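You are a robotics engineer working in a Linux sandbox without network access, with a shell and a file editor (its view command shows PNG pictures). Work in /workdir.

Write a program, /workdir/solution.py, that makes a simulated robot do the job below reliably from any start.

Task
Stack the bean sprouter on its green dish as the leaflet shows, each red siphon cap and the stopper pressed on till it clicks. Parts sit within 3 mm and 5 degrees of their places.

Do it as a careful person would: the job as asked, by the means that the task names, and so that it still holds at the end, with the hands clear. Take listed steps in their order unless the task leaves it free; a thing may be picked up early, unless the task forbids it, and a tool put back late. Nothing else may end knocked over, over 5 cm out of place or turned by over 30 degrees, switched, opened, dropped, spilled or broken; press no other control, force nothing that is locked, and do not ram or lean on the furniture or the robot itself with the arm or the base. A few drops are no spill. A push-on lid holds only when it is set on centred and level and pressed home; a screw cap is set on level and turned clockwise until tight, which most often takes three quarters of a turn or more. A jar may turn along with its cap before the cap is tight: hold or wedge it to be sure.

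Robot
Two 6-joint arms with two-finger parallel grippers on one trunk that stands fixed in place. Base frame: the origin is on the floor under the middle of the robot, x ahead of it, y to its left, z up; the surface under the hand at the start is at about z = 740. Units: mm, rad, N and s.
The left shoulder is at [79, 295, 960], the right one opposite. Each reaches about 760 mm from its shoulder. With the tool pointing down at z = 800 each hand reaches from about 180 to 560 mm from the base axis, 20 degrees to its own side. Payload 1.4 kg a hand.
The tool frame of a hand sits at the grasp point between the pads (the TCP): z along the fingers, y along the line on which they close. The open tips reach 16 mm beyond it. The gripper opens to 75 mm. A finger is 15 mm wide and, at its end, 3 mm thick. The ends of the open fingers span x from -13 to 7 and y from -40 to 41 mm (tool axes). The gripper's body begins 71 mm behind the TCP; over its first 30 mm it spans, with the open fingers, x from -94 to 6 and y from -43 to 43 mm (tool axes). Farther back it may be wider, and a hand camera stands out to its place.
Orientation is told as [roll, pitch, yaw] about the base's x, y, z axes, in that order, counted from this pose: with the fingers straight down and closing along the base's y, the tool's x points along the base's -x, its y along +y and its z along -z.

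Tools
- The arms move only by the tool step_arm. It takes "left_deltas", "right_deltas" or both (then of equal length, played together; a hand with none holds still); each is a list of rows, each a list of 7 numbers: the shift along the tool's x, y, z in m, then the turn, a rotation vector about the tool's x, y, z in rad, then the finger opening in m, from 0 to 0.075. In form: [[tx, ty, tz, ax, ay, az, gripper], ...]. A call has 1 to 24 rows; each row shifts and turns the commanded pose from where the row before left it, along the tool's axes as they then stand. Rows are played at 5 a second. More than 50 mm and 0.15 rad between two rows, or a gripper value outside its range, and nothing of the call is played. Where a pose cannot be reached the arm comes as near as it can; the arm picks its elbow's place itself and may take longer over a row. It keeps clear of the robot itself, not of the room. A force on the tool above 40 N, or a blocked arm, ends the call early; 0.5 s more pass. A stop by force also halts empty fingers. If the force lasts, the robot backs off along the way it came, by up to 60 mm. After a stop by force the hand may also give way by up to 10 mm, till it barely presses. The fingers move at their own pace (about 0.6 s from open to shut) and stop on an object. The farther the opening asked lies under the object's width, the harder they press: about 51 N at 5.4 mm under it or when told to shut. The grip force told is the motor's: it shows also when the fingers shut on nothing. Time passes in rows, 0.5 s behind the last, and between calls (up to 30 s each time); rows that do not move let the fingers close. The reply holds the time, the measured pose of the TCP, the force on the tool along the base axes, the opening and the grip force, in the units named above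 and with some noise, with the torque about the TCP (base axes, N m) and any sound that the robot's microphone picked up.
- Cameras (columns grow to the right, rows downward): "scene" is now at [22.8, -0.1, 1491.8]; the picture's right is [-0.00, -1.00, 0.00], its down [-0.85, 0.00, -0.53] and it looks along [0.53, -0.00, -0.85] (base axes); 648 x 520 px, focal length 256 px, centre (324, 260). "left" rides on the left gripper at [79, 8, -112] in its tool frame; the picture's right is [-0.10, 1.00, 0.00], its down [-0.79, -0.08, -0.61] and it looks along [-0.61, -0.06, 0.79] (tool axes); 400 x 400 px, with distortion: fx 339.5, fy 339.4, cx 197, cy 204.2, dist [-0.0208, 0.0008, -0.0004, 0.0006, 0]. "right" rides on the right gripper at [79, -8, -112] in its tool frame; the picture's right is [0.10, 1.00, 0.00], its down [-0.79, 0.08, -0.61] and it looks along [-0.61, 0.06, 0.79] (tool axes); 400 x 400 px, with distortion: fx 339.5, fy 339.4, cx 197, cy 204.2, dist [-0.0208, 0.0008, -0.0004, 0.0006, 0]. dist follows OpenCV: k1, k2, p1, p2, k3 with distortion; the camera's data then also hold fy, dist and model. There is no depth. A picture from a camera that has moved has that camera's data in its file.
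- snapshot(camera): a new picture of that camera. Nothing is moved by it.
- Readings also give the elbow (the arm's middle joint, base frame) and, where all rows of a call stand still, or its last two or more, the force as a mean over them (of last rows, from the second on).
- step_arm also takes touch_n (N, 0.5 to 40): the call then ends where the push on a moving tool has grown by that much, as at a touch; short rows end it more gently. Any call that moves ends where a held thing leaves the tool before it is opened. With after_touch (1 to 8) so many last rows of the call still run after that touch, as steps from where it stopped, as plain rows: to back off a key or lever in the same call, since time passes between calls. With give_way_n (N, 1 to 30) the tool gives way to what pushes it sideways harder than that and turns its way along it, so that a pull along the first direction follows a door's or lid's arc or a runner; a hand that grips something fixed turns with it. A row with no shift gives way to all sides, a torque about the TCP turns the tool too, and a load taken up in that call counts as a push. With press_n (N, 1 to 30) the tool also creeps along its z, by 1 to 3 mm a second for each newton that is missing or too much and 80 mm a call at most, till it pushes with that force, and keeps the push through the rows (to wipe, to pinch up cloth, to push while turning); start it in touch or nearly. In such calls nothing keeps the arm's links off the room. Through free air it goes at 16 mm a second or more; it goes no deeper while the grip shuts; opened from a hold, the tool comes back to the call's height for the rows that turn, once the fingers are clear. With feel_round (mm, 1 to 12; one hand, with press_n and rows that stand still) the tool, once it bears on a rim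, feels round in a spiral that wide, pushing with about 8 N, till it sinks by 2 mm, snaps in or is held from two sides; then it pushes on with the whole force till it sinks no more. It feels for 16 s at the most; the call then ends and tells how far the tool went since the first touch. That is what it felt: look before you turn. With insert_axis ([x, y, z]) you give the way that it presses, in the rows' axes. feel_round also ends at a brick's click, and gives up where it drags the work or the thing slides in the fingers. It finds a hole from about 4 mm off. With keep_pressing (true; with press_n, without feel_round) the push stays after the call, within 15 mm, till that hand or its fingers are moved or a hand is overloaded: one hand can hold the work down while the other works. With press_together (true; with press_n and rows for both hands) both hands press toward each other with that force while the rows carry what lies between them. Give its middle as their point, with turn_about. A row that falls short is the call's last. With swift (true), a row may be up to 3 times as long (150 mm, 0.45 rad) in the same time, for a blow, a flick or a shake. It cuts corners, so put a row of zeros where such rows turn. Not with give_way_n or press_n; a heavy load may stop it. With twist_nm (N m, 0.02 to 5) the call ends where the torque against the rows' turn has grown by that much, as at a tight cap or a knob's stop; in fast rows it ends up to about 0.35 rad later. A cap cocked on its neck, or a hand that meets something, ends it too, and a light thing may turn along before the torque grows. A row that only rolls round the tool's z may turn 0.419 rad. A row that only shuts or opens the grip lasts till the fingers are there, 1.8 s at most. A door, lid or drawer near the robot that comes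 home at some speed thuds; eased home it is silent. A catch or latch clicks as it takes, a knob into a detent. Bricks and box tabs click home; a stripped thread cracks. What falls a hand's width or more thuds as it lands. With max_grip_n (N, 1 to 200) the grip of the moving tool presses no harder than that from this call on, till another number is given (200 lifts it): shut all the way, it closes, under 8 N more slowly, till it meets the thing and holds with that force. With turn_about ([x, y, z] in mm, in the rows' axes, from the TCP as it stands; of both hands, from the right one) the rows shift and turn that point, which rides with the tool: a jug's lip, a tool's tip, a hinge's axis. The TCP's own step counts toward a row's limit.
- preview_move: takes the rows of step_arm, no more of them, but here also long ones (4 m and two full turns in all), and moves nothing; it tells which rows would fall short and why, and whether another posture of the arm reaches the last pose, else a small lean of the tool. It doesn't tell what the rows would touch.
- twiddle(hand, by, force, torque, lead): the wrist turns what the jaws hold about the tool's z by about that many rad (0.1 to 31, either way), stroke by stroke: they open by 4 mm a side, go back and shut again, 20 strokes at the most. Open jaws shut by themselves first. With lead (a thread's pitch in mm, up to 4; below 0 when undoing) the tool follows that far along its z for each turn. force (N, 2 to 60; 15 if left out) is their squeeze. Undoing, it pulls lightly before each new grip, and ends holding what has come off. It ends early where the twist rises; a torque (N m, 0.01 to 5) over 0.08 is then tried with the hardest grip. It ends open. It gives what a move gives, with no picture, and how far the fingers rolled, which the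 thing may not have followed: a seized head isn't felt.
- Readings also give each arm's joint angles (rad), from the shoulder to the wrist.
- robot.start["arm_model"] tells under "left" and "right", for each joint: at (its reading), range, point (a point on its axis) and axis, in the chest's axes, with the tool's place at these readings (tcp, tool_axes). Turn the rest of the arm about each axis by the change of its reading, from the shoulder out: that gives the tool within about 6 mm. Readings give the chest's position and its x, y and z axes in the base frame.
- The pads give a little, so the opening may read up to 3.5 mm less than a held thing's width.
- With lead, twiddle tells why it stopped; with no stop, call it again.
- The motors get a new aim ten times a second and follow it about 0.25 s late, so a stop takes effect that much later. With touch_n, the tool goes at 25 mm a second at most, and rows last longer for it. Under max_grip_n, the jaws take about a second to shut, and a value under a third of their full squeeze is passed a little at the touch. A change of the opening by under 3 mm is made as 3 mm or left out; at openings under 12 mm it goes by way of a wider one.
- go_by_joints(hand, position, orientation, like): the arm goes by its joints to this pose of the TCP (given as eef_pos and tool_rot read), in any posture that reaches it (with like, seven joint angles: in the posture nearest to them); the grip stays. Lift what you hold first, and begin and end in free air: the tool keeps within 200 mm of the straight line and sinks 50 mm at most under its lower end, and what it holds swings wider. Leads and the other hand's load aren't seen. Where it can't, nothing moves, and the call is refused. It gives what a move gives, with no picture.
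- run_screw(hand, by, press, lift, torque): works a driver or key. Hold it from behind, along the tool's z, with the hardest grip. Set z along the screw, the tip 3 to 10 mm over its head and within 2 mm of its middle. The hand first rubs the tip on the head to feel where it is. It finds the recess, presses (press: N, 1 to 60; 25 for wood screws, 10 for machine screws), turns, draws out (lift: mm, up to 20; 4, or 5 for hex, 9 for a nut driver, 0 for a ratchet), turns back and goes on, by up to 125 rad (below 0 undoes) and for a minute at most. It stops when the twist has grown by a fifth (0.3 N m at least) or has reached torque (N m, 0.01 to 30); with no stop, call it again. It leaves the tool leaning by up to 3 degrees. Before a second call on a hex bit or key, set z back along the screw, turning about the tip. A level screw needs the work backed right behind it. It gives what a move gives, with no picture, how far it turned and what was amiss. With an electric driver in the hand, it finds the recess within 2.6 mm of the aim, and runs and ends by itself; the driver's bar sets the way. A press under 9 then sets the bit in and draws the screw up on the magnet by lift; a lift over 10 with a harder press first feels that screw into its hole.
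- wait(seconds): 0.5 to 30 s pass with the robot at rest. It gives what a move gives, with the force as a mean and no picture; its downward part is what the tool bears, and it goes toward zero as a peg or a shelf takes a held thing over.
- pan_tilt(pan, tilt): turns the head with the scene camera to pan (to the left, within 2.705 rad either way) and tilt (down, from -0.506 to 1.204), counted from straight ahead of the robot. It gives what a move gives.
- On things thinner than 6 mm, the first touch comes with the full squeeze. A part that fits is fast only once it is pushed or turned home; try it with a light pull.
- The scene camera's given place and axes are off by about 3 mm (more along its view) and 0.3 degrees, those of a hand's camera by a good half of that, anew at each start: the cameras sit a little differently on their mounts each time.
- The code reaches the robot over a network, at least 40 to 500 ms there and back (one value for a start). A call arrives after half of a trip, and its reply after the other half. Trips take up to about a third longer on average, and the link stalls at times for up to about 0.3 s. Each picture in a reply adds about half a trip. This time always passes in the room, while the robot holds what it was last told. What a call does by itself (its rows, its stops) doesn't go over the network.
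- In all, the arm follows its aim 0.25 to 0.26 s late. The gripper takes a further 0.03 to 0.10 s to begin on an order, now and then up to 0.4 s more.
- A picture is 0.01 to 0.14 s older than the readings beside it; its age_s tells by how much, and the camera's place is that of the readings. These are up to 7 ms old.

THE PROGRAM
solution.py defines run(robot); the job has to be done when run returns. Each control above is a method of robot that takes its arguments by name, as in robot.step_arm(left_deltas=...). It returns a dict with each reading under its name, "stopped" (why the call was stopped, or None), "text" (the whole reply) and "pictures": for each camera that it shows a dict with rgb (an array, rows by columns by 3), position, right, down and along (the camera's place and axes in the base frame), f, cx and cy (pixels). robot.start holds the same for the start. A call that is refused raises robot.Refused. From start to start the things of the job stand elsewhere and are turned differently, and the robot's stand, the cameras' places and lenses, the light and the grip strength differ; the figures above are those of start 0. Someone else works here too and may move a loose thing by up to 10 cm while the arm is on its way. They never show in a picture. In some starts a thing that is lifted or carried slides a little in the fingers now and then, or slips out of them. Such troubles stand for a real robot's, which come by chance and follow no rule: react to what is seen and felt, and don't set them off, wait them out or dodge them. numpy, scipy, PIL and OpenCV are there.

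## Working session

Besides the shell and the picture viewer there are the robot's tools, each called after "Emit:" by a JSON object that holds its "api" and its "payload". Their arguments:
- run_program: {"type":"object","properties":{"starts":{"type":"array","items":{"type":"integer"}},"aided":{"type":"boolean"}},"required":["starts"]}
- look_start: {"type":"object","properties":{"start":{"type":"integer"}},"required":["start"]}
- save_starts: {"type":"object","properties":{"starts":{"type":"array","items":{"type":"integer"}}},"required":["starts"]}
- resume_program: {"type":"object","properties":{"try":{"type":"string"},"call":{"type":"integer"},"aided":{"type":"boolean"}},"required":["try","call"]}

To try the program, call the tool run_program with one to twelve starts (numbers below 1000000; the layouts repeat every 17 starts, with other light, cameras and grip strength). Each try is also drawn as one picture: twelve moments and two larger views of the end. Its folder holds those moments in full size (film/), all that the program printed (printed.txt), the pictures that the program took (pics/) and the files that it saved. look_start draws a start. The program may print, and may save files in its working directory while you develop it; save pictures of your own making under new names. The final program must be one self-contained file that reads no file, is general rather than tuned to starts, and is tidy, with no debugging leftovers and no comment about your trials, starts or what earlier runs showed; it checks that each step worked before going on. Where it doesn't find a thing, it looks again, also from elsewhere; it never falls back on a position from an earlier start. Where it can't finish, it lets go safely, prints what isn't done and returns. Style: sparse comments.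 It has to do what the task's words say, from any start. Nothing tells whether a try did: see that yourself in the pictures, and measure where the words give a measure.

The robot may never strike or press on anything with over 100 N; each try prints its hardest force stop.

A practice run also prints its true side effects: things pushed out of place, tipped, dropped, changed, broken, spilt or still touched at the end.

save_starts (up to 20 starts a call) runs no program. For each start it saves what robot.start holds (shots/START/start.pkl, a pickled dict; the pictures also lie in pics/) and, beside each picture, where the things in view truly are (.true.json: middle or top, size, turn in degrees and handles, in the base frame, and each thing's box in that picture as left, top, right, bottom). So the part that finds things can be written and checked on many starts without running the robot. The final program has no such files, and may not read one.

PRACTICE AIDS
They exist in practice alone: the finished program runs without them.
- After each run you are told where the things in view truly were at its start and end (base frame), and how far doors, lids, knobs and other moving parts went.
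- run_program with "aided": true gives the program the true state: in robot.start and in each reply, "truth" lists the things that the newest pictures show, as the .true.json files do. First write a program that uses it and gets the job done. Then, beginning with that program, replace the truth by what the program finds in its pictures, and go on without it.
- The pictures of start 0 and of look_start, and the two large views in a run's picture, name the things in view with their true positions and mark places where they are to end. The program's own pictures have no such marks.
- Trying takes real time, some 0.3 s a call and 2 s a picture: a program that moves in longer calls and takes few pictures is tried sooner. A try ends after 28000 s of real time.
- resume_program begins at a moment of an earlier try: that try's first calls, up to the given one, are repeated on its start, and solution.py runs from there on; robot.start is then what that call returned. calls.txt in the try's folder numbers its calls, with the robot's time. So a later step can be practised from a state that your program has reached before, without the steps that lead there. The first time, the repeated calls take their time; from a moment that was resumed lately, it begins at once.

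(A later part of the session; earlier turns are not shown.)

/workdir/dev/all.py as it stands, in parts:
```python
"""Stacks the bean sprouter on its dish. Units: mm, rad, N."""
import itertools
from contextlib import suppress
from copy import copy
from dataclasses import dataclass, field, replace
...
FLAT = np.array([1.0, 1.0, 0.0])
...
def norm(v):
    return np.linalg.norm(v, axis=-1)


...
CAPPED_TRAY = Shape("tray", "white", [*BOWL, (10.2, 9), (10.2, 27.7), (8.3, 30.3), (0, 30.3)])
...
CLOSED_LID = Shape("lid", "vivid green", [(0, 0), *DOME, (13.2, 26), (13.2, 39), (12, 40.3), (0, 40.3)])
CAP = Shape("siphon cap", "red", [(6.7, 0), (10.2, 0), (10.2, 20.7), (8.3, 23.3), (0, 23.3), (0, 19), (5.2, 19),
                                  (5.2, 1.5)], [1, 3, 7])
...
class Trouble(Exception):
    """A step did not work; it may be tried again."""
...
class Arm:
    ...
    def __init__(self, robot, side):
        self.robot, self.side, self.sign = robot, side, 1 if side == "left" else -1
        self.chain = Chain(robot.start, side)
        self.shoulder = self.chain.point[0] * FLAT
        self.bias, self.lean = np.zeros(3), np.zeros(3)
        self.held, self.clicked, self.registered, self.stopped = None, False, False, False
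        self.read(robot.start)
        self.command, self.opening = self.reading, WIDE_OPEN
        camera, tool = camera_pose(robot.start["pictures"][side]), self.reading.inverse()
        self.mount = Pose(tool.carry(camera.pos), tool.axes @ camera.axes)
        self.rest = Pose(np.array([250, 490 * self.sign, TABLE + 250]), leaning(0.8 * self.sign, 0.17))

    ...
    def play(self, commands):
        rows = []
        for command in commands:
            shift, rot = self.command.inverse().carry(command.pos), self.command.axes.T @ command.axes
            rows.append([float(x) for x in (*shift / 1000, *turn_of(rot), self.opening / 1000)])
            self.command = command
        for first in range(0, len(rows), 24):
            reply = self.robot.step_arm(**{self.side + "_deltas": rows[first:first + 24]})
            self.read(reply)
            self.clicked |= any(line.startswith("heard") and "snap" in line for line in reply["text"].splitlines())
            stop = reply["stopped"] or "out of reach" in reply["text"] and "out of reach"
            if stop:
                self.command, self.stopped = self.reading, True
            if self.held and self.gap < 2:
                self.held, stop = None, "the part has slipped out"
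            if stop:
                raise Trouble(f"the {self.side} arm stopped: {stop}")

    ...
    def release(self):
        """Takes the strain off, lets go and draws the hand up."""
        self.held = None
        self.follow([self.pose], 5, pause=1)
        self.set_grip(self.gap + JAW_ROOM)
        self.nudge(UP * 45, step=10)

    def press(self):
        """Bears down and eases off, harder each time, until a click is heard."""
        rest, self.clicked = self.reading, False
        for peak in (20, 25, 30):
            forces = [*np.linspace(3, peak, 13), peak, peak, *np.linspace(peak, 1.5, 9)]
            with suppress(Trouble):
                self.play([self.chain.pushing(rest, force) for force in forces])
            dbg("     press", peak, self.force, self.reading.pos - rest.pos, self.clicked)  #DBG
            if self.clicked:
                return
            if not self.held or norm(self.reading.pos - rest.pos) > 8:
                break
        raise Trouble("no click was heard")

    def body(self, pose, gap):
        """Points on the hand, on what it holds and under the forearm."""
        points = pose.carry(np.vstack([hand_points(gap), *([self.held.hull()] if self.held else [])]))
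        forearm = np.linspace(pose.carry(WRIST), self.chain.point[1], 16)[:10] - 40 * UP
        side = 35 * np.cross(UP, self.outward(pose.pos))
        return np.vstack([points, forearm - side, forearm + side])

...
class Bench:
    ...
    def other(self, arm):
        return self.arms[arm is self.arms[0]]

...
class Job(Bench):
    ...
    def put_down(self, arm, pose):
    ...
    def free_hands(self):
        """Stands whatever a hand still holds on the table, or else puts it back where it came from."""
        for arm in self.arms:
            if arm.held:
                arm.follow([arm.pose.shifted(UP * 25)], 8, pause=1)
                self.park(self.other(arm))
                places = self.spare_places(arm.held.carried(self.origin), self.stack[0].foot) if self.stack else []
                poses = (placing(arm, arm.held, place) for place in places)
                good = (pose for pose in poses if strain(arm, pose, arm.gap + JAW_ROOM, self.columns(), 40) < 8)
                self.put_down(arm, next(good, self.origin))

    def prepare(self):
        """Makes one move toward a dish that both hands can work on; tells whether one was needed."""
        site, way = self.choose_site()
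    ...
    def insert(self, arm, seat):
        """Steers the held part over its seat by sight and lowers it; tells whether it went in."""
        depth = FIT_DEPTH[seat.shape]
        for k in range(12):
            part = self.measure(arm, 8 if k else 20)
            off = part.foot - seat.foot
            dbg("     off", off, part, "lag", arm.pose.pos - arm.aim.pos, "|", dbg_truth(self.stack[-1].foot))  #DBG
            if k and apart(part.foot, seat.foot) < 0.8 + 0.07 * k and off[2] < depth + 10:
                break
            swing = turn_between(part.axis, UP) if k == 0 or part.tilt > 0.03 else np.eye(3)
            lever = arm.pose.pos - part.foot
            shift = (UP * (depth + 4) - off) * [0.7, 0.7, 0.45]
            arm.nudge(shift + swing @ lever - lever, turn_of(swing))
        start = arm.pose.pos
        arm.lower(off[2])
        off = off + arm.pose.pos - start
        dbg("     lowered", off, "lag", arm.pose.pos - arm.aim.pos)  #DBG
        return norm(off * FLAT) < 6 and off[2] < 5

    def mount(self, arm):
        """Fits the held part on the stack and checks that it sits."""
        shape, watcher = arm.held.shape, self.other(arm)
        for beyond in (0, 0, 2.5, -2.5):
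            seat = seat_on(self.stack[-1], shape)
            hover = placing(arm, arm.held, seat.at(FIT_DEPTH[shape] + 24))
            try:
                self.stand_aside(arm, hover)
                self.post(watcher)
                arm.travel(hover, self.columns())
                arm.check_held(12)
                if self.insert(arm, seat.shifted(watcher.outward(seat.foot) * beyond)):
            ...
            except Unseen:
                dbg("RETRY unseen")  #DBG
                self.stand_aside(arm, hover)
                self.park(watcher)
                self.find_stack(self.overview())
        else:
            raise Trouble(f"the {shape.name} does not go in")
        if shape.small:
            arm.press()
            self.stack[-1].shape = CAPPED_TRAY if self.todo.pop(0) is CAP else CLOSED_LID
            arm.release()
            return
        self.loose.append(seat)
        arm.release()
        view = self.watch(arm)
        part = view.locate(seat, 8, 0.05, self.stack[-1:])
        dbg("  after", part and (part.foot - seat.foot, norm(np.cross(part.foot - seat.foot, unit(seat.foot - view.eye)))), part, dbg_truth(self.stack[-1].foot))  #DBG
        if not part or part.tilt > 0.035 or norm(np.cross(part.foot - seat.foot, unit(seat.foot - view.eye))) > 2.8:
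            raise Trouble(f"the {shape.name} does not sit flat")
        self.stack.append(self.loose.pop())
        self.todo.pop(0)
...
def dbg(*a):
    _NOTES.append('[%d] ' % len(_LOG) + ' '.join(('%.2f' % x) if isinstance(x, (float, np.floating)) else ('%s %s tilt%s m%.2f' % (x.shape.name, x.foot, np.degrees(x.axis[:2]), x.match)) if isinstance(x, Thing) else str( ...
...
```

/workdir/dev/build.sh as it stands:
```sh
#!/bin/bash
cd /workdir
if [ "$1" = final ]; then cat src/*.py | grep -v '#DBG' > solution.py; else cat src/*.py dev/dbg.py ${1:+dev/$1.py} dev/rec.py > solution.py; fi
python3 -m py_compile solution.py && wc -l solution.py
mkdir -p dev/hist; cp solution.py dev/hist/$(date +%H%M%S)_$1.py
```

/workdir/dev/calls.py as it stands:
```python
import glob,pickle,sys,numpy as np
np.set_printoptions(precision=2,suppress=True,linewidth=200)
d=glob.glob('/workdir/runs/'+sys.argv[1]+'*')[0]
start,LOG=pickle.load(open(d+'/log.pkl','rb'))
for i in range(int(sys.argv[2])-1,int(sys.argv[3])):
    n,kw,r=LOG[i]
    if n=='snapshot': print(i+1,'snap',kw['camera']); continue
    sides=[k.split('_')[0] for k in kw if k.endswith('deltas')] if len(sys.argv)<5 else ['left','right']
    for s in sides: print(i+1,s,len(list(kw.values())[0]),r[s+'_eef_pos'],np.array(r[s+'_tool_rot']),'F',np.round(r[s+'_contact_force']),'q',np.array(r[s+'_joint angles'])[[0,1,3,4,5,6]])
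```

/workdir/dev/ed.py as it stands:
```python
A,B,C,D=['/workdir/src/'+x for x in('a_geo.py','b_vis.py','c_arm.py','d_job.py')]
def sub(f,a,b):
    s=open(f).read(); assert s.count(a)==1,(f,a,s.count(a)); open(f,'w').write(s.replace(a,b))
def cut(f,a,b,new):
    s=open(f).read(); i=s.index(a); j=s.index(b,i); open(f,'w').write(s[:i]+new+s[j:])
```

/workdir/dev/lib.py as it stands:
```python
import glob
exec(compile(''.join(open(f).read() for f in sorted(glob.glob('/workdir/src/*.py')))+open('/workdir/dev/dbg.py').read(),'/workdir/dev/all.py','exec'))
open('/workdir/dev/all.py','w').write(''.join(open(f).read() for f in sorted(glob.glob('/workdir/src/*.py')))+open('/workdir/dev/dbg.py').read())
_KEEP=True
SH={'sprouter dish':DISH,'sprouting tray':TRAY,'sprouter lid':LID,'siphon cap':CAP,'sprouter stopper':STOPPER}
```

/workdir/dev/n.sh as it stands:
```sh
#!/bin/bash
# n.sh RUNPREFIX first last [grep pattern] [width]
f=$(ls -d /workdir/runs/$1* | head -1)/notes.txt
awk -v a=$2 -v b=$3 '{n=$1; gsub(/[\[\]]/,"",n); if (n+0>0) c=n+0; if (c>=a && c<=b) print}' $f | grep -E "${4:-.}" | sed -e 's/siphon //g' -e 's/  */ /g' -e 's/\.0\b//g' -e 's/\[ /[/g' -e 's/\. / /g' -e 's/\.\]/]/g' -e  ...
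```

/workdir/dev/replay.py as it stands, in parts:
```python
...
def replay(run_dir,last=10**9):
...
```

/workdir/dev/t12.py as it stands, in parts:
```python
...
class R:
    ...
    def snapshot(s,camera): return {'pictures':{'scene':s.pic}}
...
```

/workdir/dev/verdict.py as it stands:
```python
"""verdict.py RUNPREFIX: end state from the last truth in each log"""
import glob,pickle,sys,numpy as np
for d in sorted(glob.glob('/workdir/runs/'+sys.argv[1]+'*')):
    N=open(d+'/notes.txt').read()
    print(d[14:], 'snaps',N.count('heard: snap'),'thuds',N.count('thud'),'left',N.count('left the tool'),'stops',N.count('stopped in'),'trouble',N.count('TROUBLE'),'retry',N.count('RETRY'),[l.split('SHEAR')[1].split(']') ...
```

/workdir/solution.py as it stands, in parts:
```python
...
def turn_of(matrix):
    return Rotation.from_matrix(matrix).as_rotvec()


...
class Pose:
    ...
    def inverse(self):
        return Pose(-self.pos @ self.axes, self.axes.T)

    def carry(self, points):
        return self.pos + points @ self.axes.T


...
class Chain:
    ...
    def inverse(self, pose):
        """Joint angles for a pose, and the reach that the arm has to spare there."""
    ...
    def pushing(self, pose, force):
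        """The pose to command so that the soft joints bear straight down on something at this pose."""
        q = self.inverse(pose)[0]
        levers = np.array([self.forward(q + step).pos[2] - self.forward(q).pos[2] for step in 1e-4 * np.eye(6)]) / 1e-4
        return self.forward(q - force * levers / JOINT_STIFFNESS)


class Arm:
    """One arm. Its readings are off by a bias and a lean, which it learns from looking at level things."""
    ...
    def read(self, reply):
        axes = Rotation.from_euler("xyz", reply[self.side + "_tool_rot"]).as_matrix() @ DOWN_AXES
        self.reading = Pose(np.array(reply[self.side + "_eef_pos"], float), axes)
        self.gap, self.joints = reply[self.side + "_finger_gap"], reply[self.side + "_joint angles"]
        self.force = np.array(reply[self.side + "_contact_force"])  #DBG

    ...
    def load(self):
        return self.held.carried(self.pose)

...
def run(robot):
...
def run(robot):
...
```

```bash
cd /workdir; python3 dev/verdict.py 032 | grep -E "134|147|138"; dev/n.sh 032_start138 325 420 'PICK|held|lowered|press|TROUB|PUT|down at|!!|survey|grasp' 150;  python3 dev/calls.py 032_start138 348 353; grep -h "press " runs/0{29,30,32}*/notes.txt | awk '{print $3, $NF}' | sort | uniq -c
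```

```text
032_start134 snaps 4 thuds 0 left 0 stops 0 trouble 0 retry 0 [' [-1.9 -1.9]', ' [-0.7  1.6]', ' [-1.3 -1.5]', ' [0.7 0.3]']
032_start138 snaps 4 thuds 0 left 0 stops 0 trouble 1 retry 0 [' [-4.   0.5]', ' [ 0.9 -0.8]']
032_start147 snaps 4 thuds 0 left 0 stops 0 trouble 0 retry 0 [' [-2.1 -3. ]', ' [0.2 1.7]']
[327] at grasp [-0.6 -0.5 -2] gap 24.10 lag [-1.5 -0.1 -1.5]
[329] held stopper [6.8 -1.5 31.8] tilt[-19.6 -0.7] m0.85 moved 1.64 0.51 24.10
[336] held stopper [7.1 -1.5 31.5] tilt[-19.7 -0.8] m0.86 moved 0.35 0.17 23.80
[337] held stopper [7.1 -1.5 31.5] tilt[-19.7 -0.9] m0.86 moved 0.04 0.09 23.80
[340] held stopper [7.1 -1.5 31.5] tilt[-19.8 -0.9] m0.87 moved 0.03 0.05 23.80
[343] held stopper [7.2 -1.5 31.5] tilt[-19.8 -1] m0.86 moved 0.02 0.09 23.80
[346] held stopper [7.2 -1.5 31.4] tilt[-19.8 -1] m0.87 moved 0.02 0.03 23.80
[349] lowered [0.9 -1.3 0.1] lag [1.3 0.3 8.8]
[350] press 20 [-3.4 -2.2 0.2] [0.2 -0.5 0.1] False
[351] press 25 [6.4 4.5 4.9] [-0.1 0.2 0.4] False
[352] press 30 [6 5.3 4.2] [-0.1 0.2 0.5] False
[352] TROUBLE no click was heard
[355] PUT stopper [376 140 740] m0.87
[358] down at [-1.4 -2.1 3.5] lag [0.9 0.4 8.7]
[364] survey dish [412.7 -1.4 740] m0.97 | stopper [374 140 740] m0.99 153
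[364] PICK stopper [374 140 740] m0.99 left [30 15 0] 0.64
[374] at grasp [-0.5 0.7 -0.6] gap 24.60 lag [2.8 1.5 -0.7]
[376] held stopper [5.9 -1.3 33.9] tilt[-15.4 0.3] m0.73 moved 1.04 0.16 24.60
[382] held stopper [6.4 -1.3 33] tilt[-15.5 0.4] m0.76 moved 0.97 0.16 24.60
[383] held stopper [6.4 -1.3 33] tilt[-15.5 0.4] m0.78 moved 0.05 0.03 24.60
[386] held stopper [6.5 -1.4 32.9] tilt[-15.6 0.6] m0.84 moved 0.07 0.29 24.60
[389] held stopper [6.7 -1.3 32.6] tilt[-15.9 0.6] m0.81 moved 0.40 0.32 24.60
[392] held stopper [6.7 -1.3 32.6] tilt[-16.2 0.5] m0.83 moved 0.11 0.26 24.60
[395] held stopper [6.7 -1.3 32.6] tilt[-16.2 0.5] m0.77 moved 0.02 0.07 24.60
[399] lowered [-0.4 0.1 0.1] lag [4.4 -1 7]
[400] press 20 [-3.4 3 1] [0.6 0.3 0.1] False
[401] !! ['heard: snap'] t=794.1
[401] press 25 [-2.5 2.4 0.1] [0.8 0.8 -1.1] True
[409] survey dish [412.7 -1.4 740] m0.97 | 155
348 right 9 [413.2, -3.8, 925.9] [-0.02 -0.28  0.71] F [3. 2. 5.] q [ 0.7   0.67  1.13  1.06  1.58 -0.01]
349 right 2 [413.3, -4.0, 925.8] [-0.01 -0.28  0.71] F [3. 3. 6.] q [ 0.7   0.67  1.13  1.06  1.58 -0.01]
350 right 24 [413.5, -4.5, 925.9] [-0.02 -0.28  0.71] F [-3. -2.  0.] q [ 0.7   0.67  1.14  1.05  1.58 -0.01]
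351 right 24 [413.2, -3.8, 926.2] [-0.01 -0.29  0.71] F [6. 4. 5.] q [ 0.7   0.66  1.14  1.05  1.58 -0.01]
352 right 24 [413.2, -3.8, 926.3] [-0.01 -0.29  0.71] F [6. 5. 4.] q [ 0.7   0.66  1.15  1.04  1.58 -0.01]
353 right 5 [411.6, -5.7, 944.5] [-0.01 -0.28  0.71] F [-1. -1. -1.] q [ 0.7   0.67  1.06  1.13  1.58 -0.01]
     32 20 False
     97 20 True
      2 25 False
     30 25 True
      1 30 False
      1 30 True
```

```bash
cd /workdir/dev; cat > t44.py <<'E'
from replay import *
import json
got={}
class Got(BaseException): pass
def press(self):
    if len(lib._LOG)==349: got['arm']=self; raise Got()
    return old(self)
old=Arm.press; Arm.press=press
try: replay('/workdir/runs/032_start138')
except Got: pass
arm=got['arm']; rest=arm.reading; calls=[]
def rows(forces):
    R=[]
    for c in [arm.chain.pushing(rest,f) for f in forces]:
        shift, rot = arm.command.inverse().carry(c.pos), arm.command.axes.T @ c.axes
        R.append([float(x) for x in (*shift / 1000, *turn_of(rot), 0)]); arm.command=c
    calls.append(R)
for peak in (30,34,38,42):
    rows([*np.linspace(3,peak,13),peak,peak]); rows(np.linspace(peak,1.5,9))
open('/workdir/solution.py','w').write('CALLS=%s\ndef run(robot):\n    for c in CALLS:\n        r=robot.step_arm(right_deltas=c); print(r["right_eef_pos"],r["right_contact_force"],r["stopped"],"snap" in r["text"])\n        if r["stopped"]: break\n'%json.dumps(calls))
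E
python3 t44.py
```

```text
(no output)
```

Emit:
{"api": "resume_program", "payload": {"try": "032_start138", "call": 349, "aided": true}}

```text
start 138: the program ran to its end; ended at 687 s after 3 calls; force stops 0; side effects: sprouter stopper is still touched; picture: runs/033_start138/film.png
truly, at the start (base frame, mm): sprouter dish middle [510.0, 70.0, 760.0], turned -90.0 degrees; sprouting tray middle [397.0, 276.0, 762.0], turned -5.0 degrees; sprouting tray middle [607.0, 351.0, 762.0], turned 32.0 degrees; sprouting tray middle [634.0, -119.0, 762.0], turned -59.0 degrees; sprouter lid middle [425.0, -168.0, 753.0], turned -179.0 degrees; siphon cap middle [622.0, 84.0, 751.0], turned -59.0 degrees; siphon cap middle [529.0, 217.0, 751.0], turned -1.0 degrees; siphon cap middle [699.0, 181.0, 751.0], turned 168.0 degrees; sprouter stopper middle [300.0, 100.0, 752.0], turned 57.0 degrees; squeezer strainer middle [390.0, -350.0, 754.0], turned -90.0 degrees; squeezer cover middle [580.0, -360.0, 777.0], turned -90.0 degrees; lemon cone middle [360.0, -460.0, 765.0], turned -90.0 degrees
truly, at the end (base frame, mm): sprouter dish middle [410.0, 1.0, 760.0], turned -97.0 degrees; sprouting tray middle [410.0, 1.0, 795.0], turned -34.0 degrees; sprouting tray middle [409.0, 2.0, 832.0], turned -15.0 degrees; sprouting tray middle [408.0, 3.0, 869.0], turned -14.0 degrees; sprouter lid middle [408.0, 4.0, 897.0], turned -158.0 degrees; siphon cap middle [409.0, 2.0, 829.0], turned -77.0 degrees; siphon cap middle [410.0, 1.0, 792.0], turned -31.0 degrees; siphon cap middle [408.0, 3.0, 866.0], turned 139.0 degrees; sprouter stopper middle [408.0, 4.0, 914.0], turned 51.0 degrees; squeezer strainer middle [390.0, -350.0, 754.0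], turned -90.0 degrees; bean sprouter leaflet middle [851.0, 1.0, 873.0], turned -88.0 degrees
[409.9, -6.8, 917.2] [0.3, 0.3, 27.7] None True
[413.6, -5.0, 926.3] [7.8, 6.1, 5.8] None False
[413.4, -4.0, 926.5] [1.4, 0.6, 2.1] stopped in row 15 (right hand): the arm was blocked (hand on something outside); the commanded pose is now the measured one False
```

```bash
cd /workdir; tail -4 runs/033_start138/calls.txt | cut -c1-100; python3 - <<'E'
s=open('solution.py').read().replace('"snap" in r["text"]','[l for l in r["text"].split("\\n") if "snap" in l]').replace('for c in CALLS:','for c in CALLS[:2]:')
open('solution.py','w').write(s)
import pickle
start,LOG=pickle.load(open('runs/032_start138/log.pkl','rb'))
for i in (340,343,346,347,395,396): print(i,LOG[i-1][0],[(t['name'][-7:],t['centre'],t['tilt']) for t in LOG[i-1][2].get('truth',[]) if t['name'] in('sprouter lid','sprouter stopper')])
E
dev/n.sh 032_start138 336 349 'off|views' 170
```

```text
349 675.8 s step_arm
350 679.7 s step_arm
351 682.5 s step_arm
352 686.5 s step_arm
340 snapshot [('ter lid', [407.0, 5.0, 897.0], 0), ('stopper', [407.0, 3.0, 938.0], 0)]
343 snapshot [('ter lid', [407.0, 5.0, 897.0], 0), ('stopper', [408.0, 4.0, 934.0], 0)]
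346 snapshot [('ter lid', [407.0, 5.0, 897.0], 0), ('stopper', [408.0, 4.0, 931.0], 0)]
347 snapshot [('ter lid', [407.0, 5.0, 897.0], 0), ('stopper', [408.0, 4.0, 931.0], 0)]
395 snapshot [('ter lid', [406.0, 2.0, 897.0], 0), ('stopper', [406.0, 2.0, 929.0], 1)]
396 snapshot [('ter lid', [406.0, 2.0, 897.0], 0), ('stopper', [406.0, 2.0, 929.0], 1)]
[338] views [-0.6 -2 49.2] [-0.7 -2.2 49.2] 0.89 | [0 -2 48.9]
[338] off [-0.7 -2.1 33.3] stopper [412 -3.5 934.1] tilt[0.1 -0.1] m0.86 lag [-1.5 -0.1 -0.8] | lid 407 5 884 t0 ; stopper 407 3 933 t0
[341] views [-0.2 -1.2 41.4] [-0.1 -1.1 41.4] 0.83 | [0 -2 41.9]
[341] off [-0.1 -1.2 25.4] stopper [412.6 -2.5 926.2] tilt[0.1 -0.2] m0.87 lag [-1.7 -0.3 0.1] | lid 407 5 884 t0 ; stopper 407 3 925 t0
[344] views [0.2 -0.7 37.5] [0.6 -0.9 37.3] 0.84 | [1 -1 37.9]
[344] off [0.3 -0.6 21.4] stopper [413 -2 922.2] tilt[0.1 -0.3] m0.86 lag [-1.3 -0.4 1.3] | lid 407 5 884 t0 ; stopper 408 4 922 t0
[347] views [0.6 -0 34.8] [0.7 -0.2 34.7] 0.83 | [1 -1 34.9]
[347] off [0.6 -0 18.8] stopper [413.3 -1.4 919.6] tilt[0.1 -0.3] m0.87 lag [-1.2 -0.1 1.9] | lid 407 5 884 t0 ; stopper 408 4 919 t0
```

Emit:
{"api": "resume_program", "payload": {"try": "032_start138", "call": 349, "aided": true}}

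```text
start 138: the program ran to its end; ended at 683 s after 2 calls; force stops 0; side effects: sprouter stopper is still touched; picture: runs/034_start138/film.png
truly, at the start (base frame, mm): sprouter dish middle [510.0, 70.0, 760.0], turned -90.0 degrees; sprouting tray middle [397.0, 276.0, 762.0], turned -5.0 degrees; sprouting tray middle [607.0, 351.0, 762.0], turned 32.0 degrees; sprouting tray middle [634.0, -119.0, 762.0], turned -59.0 degrees; sprouter lid middle [425.0, -168.0, 753.0], turned -179.0 degrees; siphon cap middle [622.0, 84.0, 751.0], turned -59.0 degrees; siphon cap middle [529.0, 217.0, 751.0], turned -1.0 degrees; siphon cap middle [699.0, 181.0, 751.0], turned 168.0 degrees; sprouter stopper middle [300.0, 100.0, 752.0], turned 57.0 degrees; squeezer strainer middle [390.0, -350.0, 754.0], turned -90.0 degrees; squeezer cover middle [580.0, -360.0, 777.0], turned -90.0 degrees; lemon cone middle [360.0, -460.0, 765.0], turned -90.0 degrees
truly, at the end (base frame, mm): sprouter dish middle [410.0, 1.0, 760.0], turned -97.0 degrees; sprouting tray middle [410.0, 1.0, 795.0], turned -34.0 degrees; sprouting tray middle [409.0, 2.0, 832.0], turned -15.0 degrees; sprouting tray middle [408.0, 3.0, 869.0], turned -14.0 degrees; sprouter lid middle [407.0, 4.0, 897.0], turned -158.0 degrees; sprouter stopper middle [407.0, 4.0, 913.0], turned 51.0 degrees; squeezer strainer middle [390.0, -350.0, 754.0], turned -90.0 degrees; squeezer cover middle [580.0, -360.0, 777.0], turned -90.0 degrees; bean sprouter leaflet middle [851.0, 1.0, 873.0], turned -88.0 degrees
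[409.9, -6.8, 917.2] [0.3, 0.3, 27.7] None ['heard: snap']
[413.6, -5.0, 926.3] [7.8, 6.1, 5.8] None []
```

```bash
cd /workdir; python3 - <<'E'
s=open('solution.py').read().split('\n')[0]
open('dev/calls138.txt','w').write(s)
open('solution.py','w').write(s+'''
def run(robot):
    def go(c):
        r=robot.step_arm(right_deltas=c); T=robot.snapshot(camera="left")["truth"]
        print(r["right_eef_pos"],r["right_contact_force"],r["stopped"],[l for l in r["text"].split("\\n") if "heard" in l],[(t["centre"],t["foot_top_z"],t["tilt"]) for t in T if t["name"] in("sprouter lid","sprouter stopper")])
    go(CALLS[0]); go(CALLS[1])
    go([[0,0,0,0,0,0,.05]]*4)
    go([[0,0,0,0,0,0,0]]*4)
    go([[-.0014,0,-.005,0,0,0,0]]*4)
''')
E
cat > dev/t45.py <<'E'
import glob,pickle,numpy as np,collections,re
C=collections.Counter(); Z={'True':[],'False':[]}
for d in sorted(glob.glob('/workdir/runs/01[89]*')+glob.glob('/workdir/runs/02[04-9]*')+glob.glob('/workdir/runs/03[025-9]*')):
    try: start,LOG=pickle.load(open(d+'/log.pkl','rb'))
    except Exception: continue
    N=open(d+'/notes.txt').read()
    for i,pk,v,ok in re.findall(r'\[(\d+)\] +press (\d+) \[[^\]]*\] \[([^\]]*)\] (\w+)',N):
        Z[ok].append(float(v.split()[2]))
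        if ok=='True':
            T=next(r['truth'] for a,kw,r in LOG[int(i):] if a=='snapshot' and any(t['name'] in('siphon cap','sprouter stopper') and t['centre'][2]>780 for t in r['truth']))
            t=max((t for t in T if t['name'] in('siphon cap','sprouter stopper')),key=lambda t:t['centre'][2]); C[t['centre'][2],tuple(t['foot_top_z']),t['tilt']]+=1
print(C)
for k in Z: print(k,len(Z[k]),np.percentile(Z[k],[0,2,10,50,90,98,100]))
E
python3 dev/t45.py
```

```text
Counter({(829.0, (817.0, 840.0), 0): 80, (792.0, (780.0, 803.0), 0): 79, (866.0, (854.0, 877.0), 0): 77, (912.0, (900.0, 924.0), 0): 70, (792.0, (780.0, 803.0), 180): 1})
True 307 [-4.  -1.6 -1.4 -1.  -0.5 -0.1  1.4]
False 92 [-0.7   -0.536 -0.2    0.1    0.5    1.616  3.1  ]
```

Emit:
{"api": "resume_program", "payload": {"try": "032_start138", "call": 349, "aided": true}}

```text
start 138: the program ran to its end; ended at 691 s after 10 calls; force stops 0; side effects: sprouter lid is still touched; picture: runs/035_start138/film.png
truly, at the start (base frame, mm): sprouter dish middle [510.0, 70.0, 760.0], turned -90.0 degrees; sprouting tray middle [397.0, 276.0, 762.0], turned -5.0 degrees; sprouting tray middle [607.0, 351.0, 762.0], turned 32.0 degrees; sprouting tray middle [634.0, -119.0, 762.0], turned -59.0 degrees; sprouter lid middle [425.0, -168.0, 753.0], turned -179.0 degrees; siphon cap middle [622.0, 84.0, 751.0], turned -59.0 degrees; siphon cap middle [529.0, 217.0, 751.0], turned -1.0 degrees; siphon cap middle [699.0, 181.0, 751.0], turned 168.0 degrees; sprouter stopper middle [300.0, 100.0, 752.0], turned 57.0 degrees; squeezer strainer middle [390.0, -350.0, 754.0], turned -90.0 degrees; squeezer cover middle [580.0, -360.0, 777.0], turned -90.0 degrees; lemon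 cone middle [360.0, -460.0, 765.0], turned -90.0 degrees
truly, at the end (base frame, mm): sprouter dish middle [410.0, 1.0, 760.0], turned -97.0 degrees; sprouting tray middle [410.0, 1.0, 795.0], turned -34.0 degrees; sprouting tray middle [409.0, 2.0, 832.0], turned -15.0 degrees; sprouting tray middle [407.0, 3.0, 869.0], turned -14.0 degrees; sprouter lid middle [404.0, 2.0, 913.0], turned -158.0 degrees; siphon cap middle [407.0, 3.0, 866.0], turned 139.0 degrees; sprouter stopper middle [405.0, 2.0, 929.0], turned 51.0 degrees; squeezer strainer middle [390.0, -350.0, 754.0], turned -90.0 degrees; squeezer cover middle [580.0, -360.0, 777.0], turned -90.0 degrees
[409.9, -6.8, 917.2] [0.3, 0.3, 27.7] None ['heard: snap'] [([407.0, 4.0, 897.0], [884.0, 910.0], 0), ([407.0, 4.0, 912.0], [900.0, 925.0], 0)]
[413.0, -4.0, 926.2] [1.6, 0.2, 3.2] None ['heard: pop'] [([407.0, 4.0, 897.0], [884.0, 910.0], 0), ([407.0, 4.0, 913.0], [901.0, 925.0], 0)]
[412.2, -4.6, 922.1] [0.4, -0.3, 0.5] None [] [([407.0, 4.0, 897.0], [884.0, 910.0], 0), ([407.0, 4.0, 913.0], [901.0, 925.0], 0)]
[411.9, -4.9, 921.7] [-0.5, -0.9, 0.8] None [] [([407.0, 4.0, 897.0], [884.0, 910.0], 0), ([407.0, 4.0, 913.0], [901.0, 925.0], 0)]
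[409.2, -6.5, 936.8] [-8.1, -8.6, -4.3] None [] [([404.0, 2.0, 913.0], [898.0, 927.0], 1), ([405.0, 2.0, 929.0], [917.0, 941.0], 1)]
```

```bash
cd /workdir; cat runs/*/notes.txt | grep -o "heard: [a-z ,]*" | sort | uniq -c; PYTHONPATH=dev python3 - <<'E'
from ed import *
sub(C,'''            self.clicked |= any(line.startswith("heard") and "snap" in line for line in reply["text"].splitlines())
''','''            for sound in re.findall("snap|pop", " ".join(re.findall("heard.*", reply["text"]))):
                self.latched = sound == "snap"
''')
sub(A,'import itertools\n','import itertools\nimport re\n')
sub(C,'self.held, self.clicked, self.registered','self.held, self.latched, self.registered')
cut(C,'    def press(self):','    def body(self','''    def press(self):
        """Bears down and eases off, harder each time; tells whether the part has snapped on and not popped off."""
        rest = self.reading
        for peak in (20, 25, 30):
            forces = [*np.linspace(3, peak, 12), peak, peak, peak, *np.linspace(peak, 1.5, 9)]
            with suppress(Trouble):
                self.play([self.chain.pushing(rest, force) for force in forces])
            dbg("     press", peak, self.force, self.reading.pos - rest.pos, self.latched)  #DBG
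            if self.latched:
                return True
            if not self.held or norm(self.reading.pos - rest.pos) > 8:
                raise Trouble("the part gave way under the press")
        return False

''')
sub(D,'''        shape, watcher = arm.held.shape, self.other(arm)
''','''        shape, watcher, arm.latched = arm.held.shape, self.other(arm), False
''')
sub(D,'''        """Steers the held part over its seat by sight and lowers it; tells whether it went in."""''','''        """Steers the held part over its seat by sight and lowers it; tells whether it went home."""''')
sub(D,'''        return norm(off * FLAT) < 6 and off[2] < 5
''','''        return arm.latched or norm(off * FLAT) < 6 and off[2] < 5 and (not seat.shape.small or arm.press())
''')
sub(D,'''            arm.press()
            self.stack[-1].shape = CAPPED_TRAY if self.todo.pop(0) is CAP else CLOSED_LID
            arm.release()
            return
''','''            with suppress(Trouble):
                arm.release()
            if not arm.latched:
                raise Trouble(f"the {shape.name} has popped off")
            self.stack[-1].shape = CAPPED_TRAY if self.todo.pop(0) is CAP else CLOSED_LID
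            return
''')
sub(D,'''                self.put_down(arm, next(good, self.origin))
''','''                self.put_down(arm, next(good, self.origin))
            elif arm.opening == 0:
                arm.release()
''')
E
grep -n clicked src/*; dev/build.sh; grep -c picks dev/k2.txt; grep ODD dev/k2.txt | sed -e 's/  */ /g' -e 's/siphon //g' -e 's/slack 99 arms 999//'| cut -c1-150
```

```text
    357 heard: snap
     21 heard: thud
1433 solution.py
518
1018 ODD FAIL no stopper is in sight and in reach 1 picks 11 cost 2.8  [472. -4.] hidden moved stopper [565. -64.] at 5 18s
1028 ODD ok picks 12 cost 8.7  [436. 44.] hidden moved cap [691. 67.] at 1 27s
1033 ODD ok picks 10 cost 3.8  [448. 44.] hidden moved tray [621. 446.] at 1 7s
1034 ODD ok picks 11 cost 12.4  [496. 80.] moved lid [ 356. -108.] at 4 8s
1035 ODD ok picks 11 cost 8.3  [448. 8.] moved cap [567. -46.] at 1 hidden 16s
1037 ODD ok picks 10 cost 8.1  [436. -4.] moved cap [593. -69.] at 3 hidden 17s
1043 ODD ok picks 11 cost 24.6  [448. -76.] moved stopper [397. 180.] at 3 3s
1062 ODD ok picks 11 cost 8.4  [412. 20.] moved dish [571. 41.] at 1 hidden 19s
1072 ODD ok picks 12 cost 16.4  [496. -4.] moved cap [397. 242.] at 2 hidden 7s
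1078 ODD ok picks 11 cost 8.9  [436. 20.] hidden moved lid [ 472. -149.] at 4 5s
1107 ODD ok picks 12 cost 27.9  [448. 56.] hidden moved cap [589. 110.] at 4 8s
1134 ODD ok picks 10 cost 4.6  [436. 8.] hidden moved stopper [618. -74.] at 4 8s
1165 ODD ok picks 10 cost 15.5  [436. 56.] moved cap [ 729. -258.] at 3 4s
1169 ODD ok picks 11 cost 16.1  [424. -16.] moved cap [528. 140.] at 1 12s
1172 ODD ok picks 13 cost 13.8  [472. 92.] moved cap [437. 148.] at 1 25s
1221 ODD FAIL UNDER 8 picks 1 cost 0.4  moved tray [570. -74.] at 1 1s
1236 ODD ok picks 11 cost 11.1  [448. 56.] hidden moved cap [513. 13.] at 1 4s
1247 ODD FAIL no stopper is in sight and in reach 1 picks 9 cost 4.0  [424. -28.] moved stopper [ 731. -133.] at 4 24s
1255 ODD ok picks 11 cost 12.6  [436. -40.] moved cap [ 634. -144.] at 4 5s
1279 ODD ok picks 10 cost 13.6  [484. 20.] moved cap [428. 91.] at 2 10s
1298 ODD ok picks 11 cost 12.7  [436. -4.] moved dish [702. -31.] at 1 7s
1308 ODD ok picks 11 cost 16.7  [436. 8.] moved stopper [415. -99.] at 5 3s
1323 ODD ok picks 10 cost 8.3  [424. 68.] moved stopper [562. -7.] at 3 hidden 4s
1331 ODD ok picks 11 cost 3.7  [424. 20.] hidden moved stopper [486. -48.] at 2 9s
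1367 ODD ok picks 12 cost 14.4  [436. -4.] moved stopper [448. 373.] at 5 6s
1378 ODD ok picks 11 cost 13.0  [484. -28.] moved stopper [ 442. -125.] at 5 hidden 8s
1380 ODD ok picks 12 cost 17.6  [412. 32.] moved cap [ 494. -120.] at 4 3s
1399 ODD ok picks 10 cost 14.7  [448. 8.] moved lid [ 353. -129.] at 1 4s
1416 ODD FAIL UNDER 8 picks 1 cost 5.5  [517. 59.] moved cap [390. -74.] at 1 9s
1440 ODD ok picks 10 cost 6.6  [424. 20.] moved stopper [553. 67.] at 5 hidden 2s
1446 ODD FAIL the parts could not be arranged 8 picks 15 cost 16.3  [697. 55.] moved dish [697. 55.] at 1 40s
1455 ODD FAIL no stopper is in sight and in reach 1 picks 9 cost 2.6  [460. -16.] hidden moved stopper [530. 45.] at 5 15s
1483 ODD ok picks 11 cost 20.0  [436. -4.] moved tray [352. 296.] at 1 19s
1492 ODD ok picks 12 cost 12.3  [460. 68.] moved tray [392. 451.] at 1 9s
1501 ODD ok picks 12 cost 13.4  [496. -76.] moved cap [ 568. -139.] at 2 hidden 11s
1507 ODD ok picks 14 cost 18.4  [448. 80.] moved cap [686. 15.] at 1 28s
1512 ODD ok picks 10 cost 13.1  [448. 116.] moved cap [ 428. -215.] at 3 4s
1515 ODD ok picks 11 cost 3.5  [424. 20.] hidden moved dish [527. -61.] at 1 15s
```

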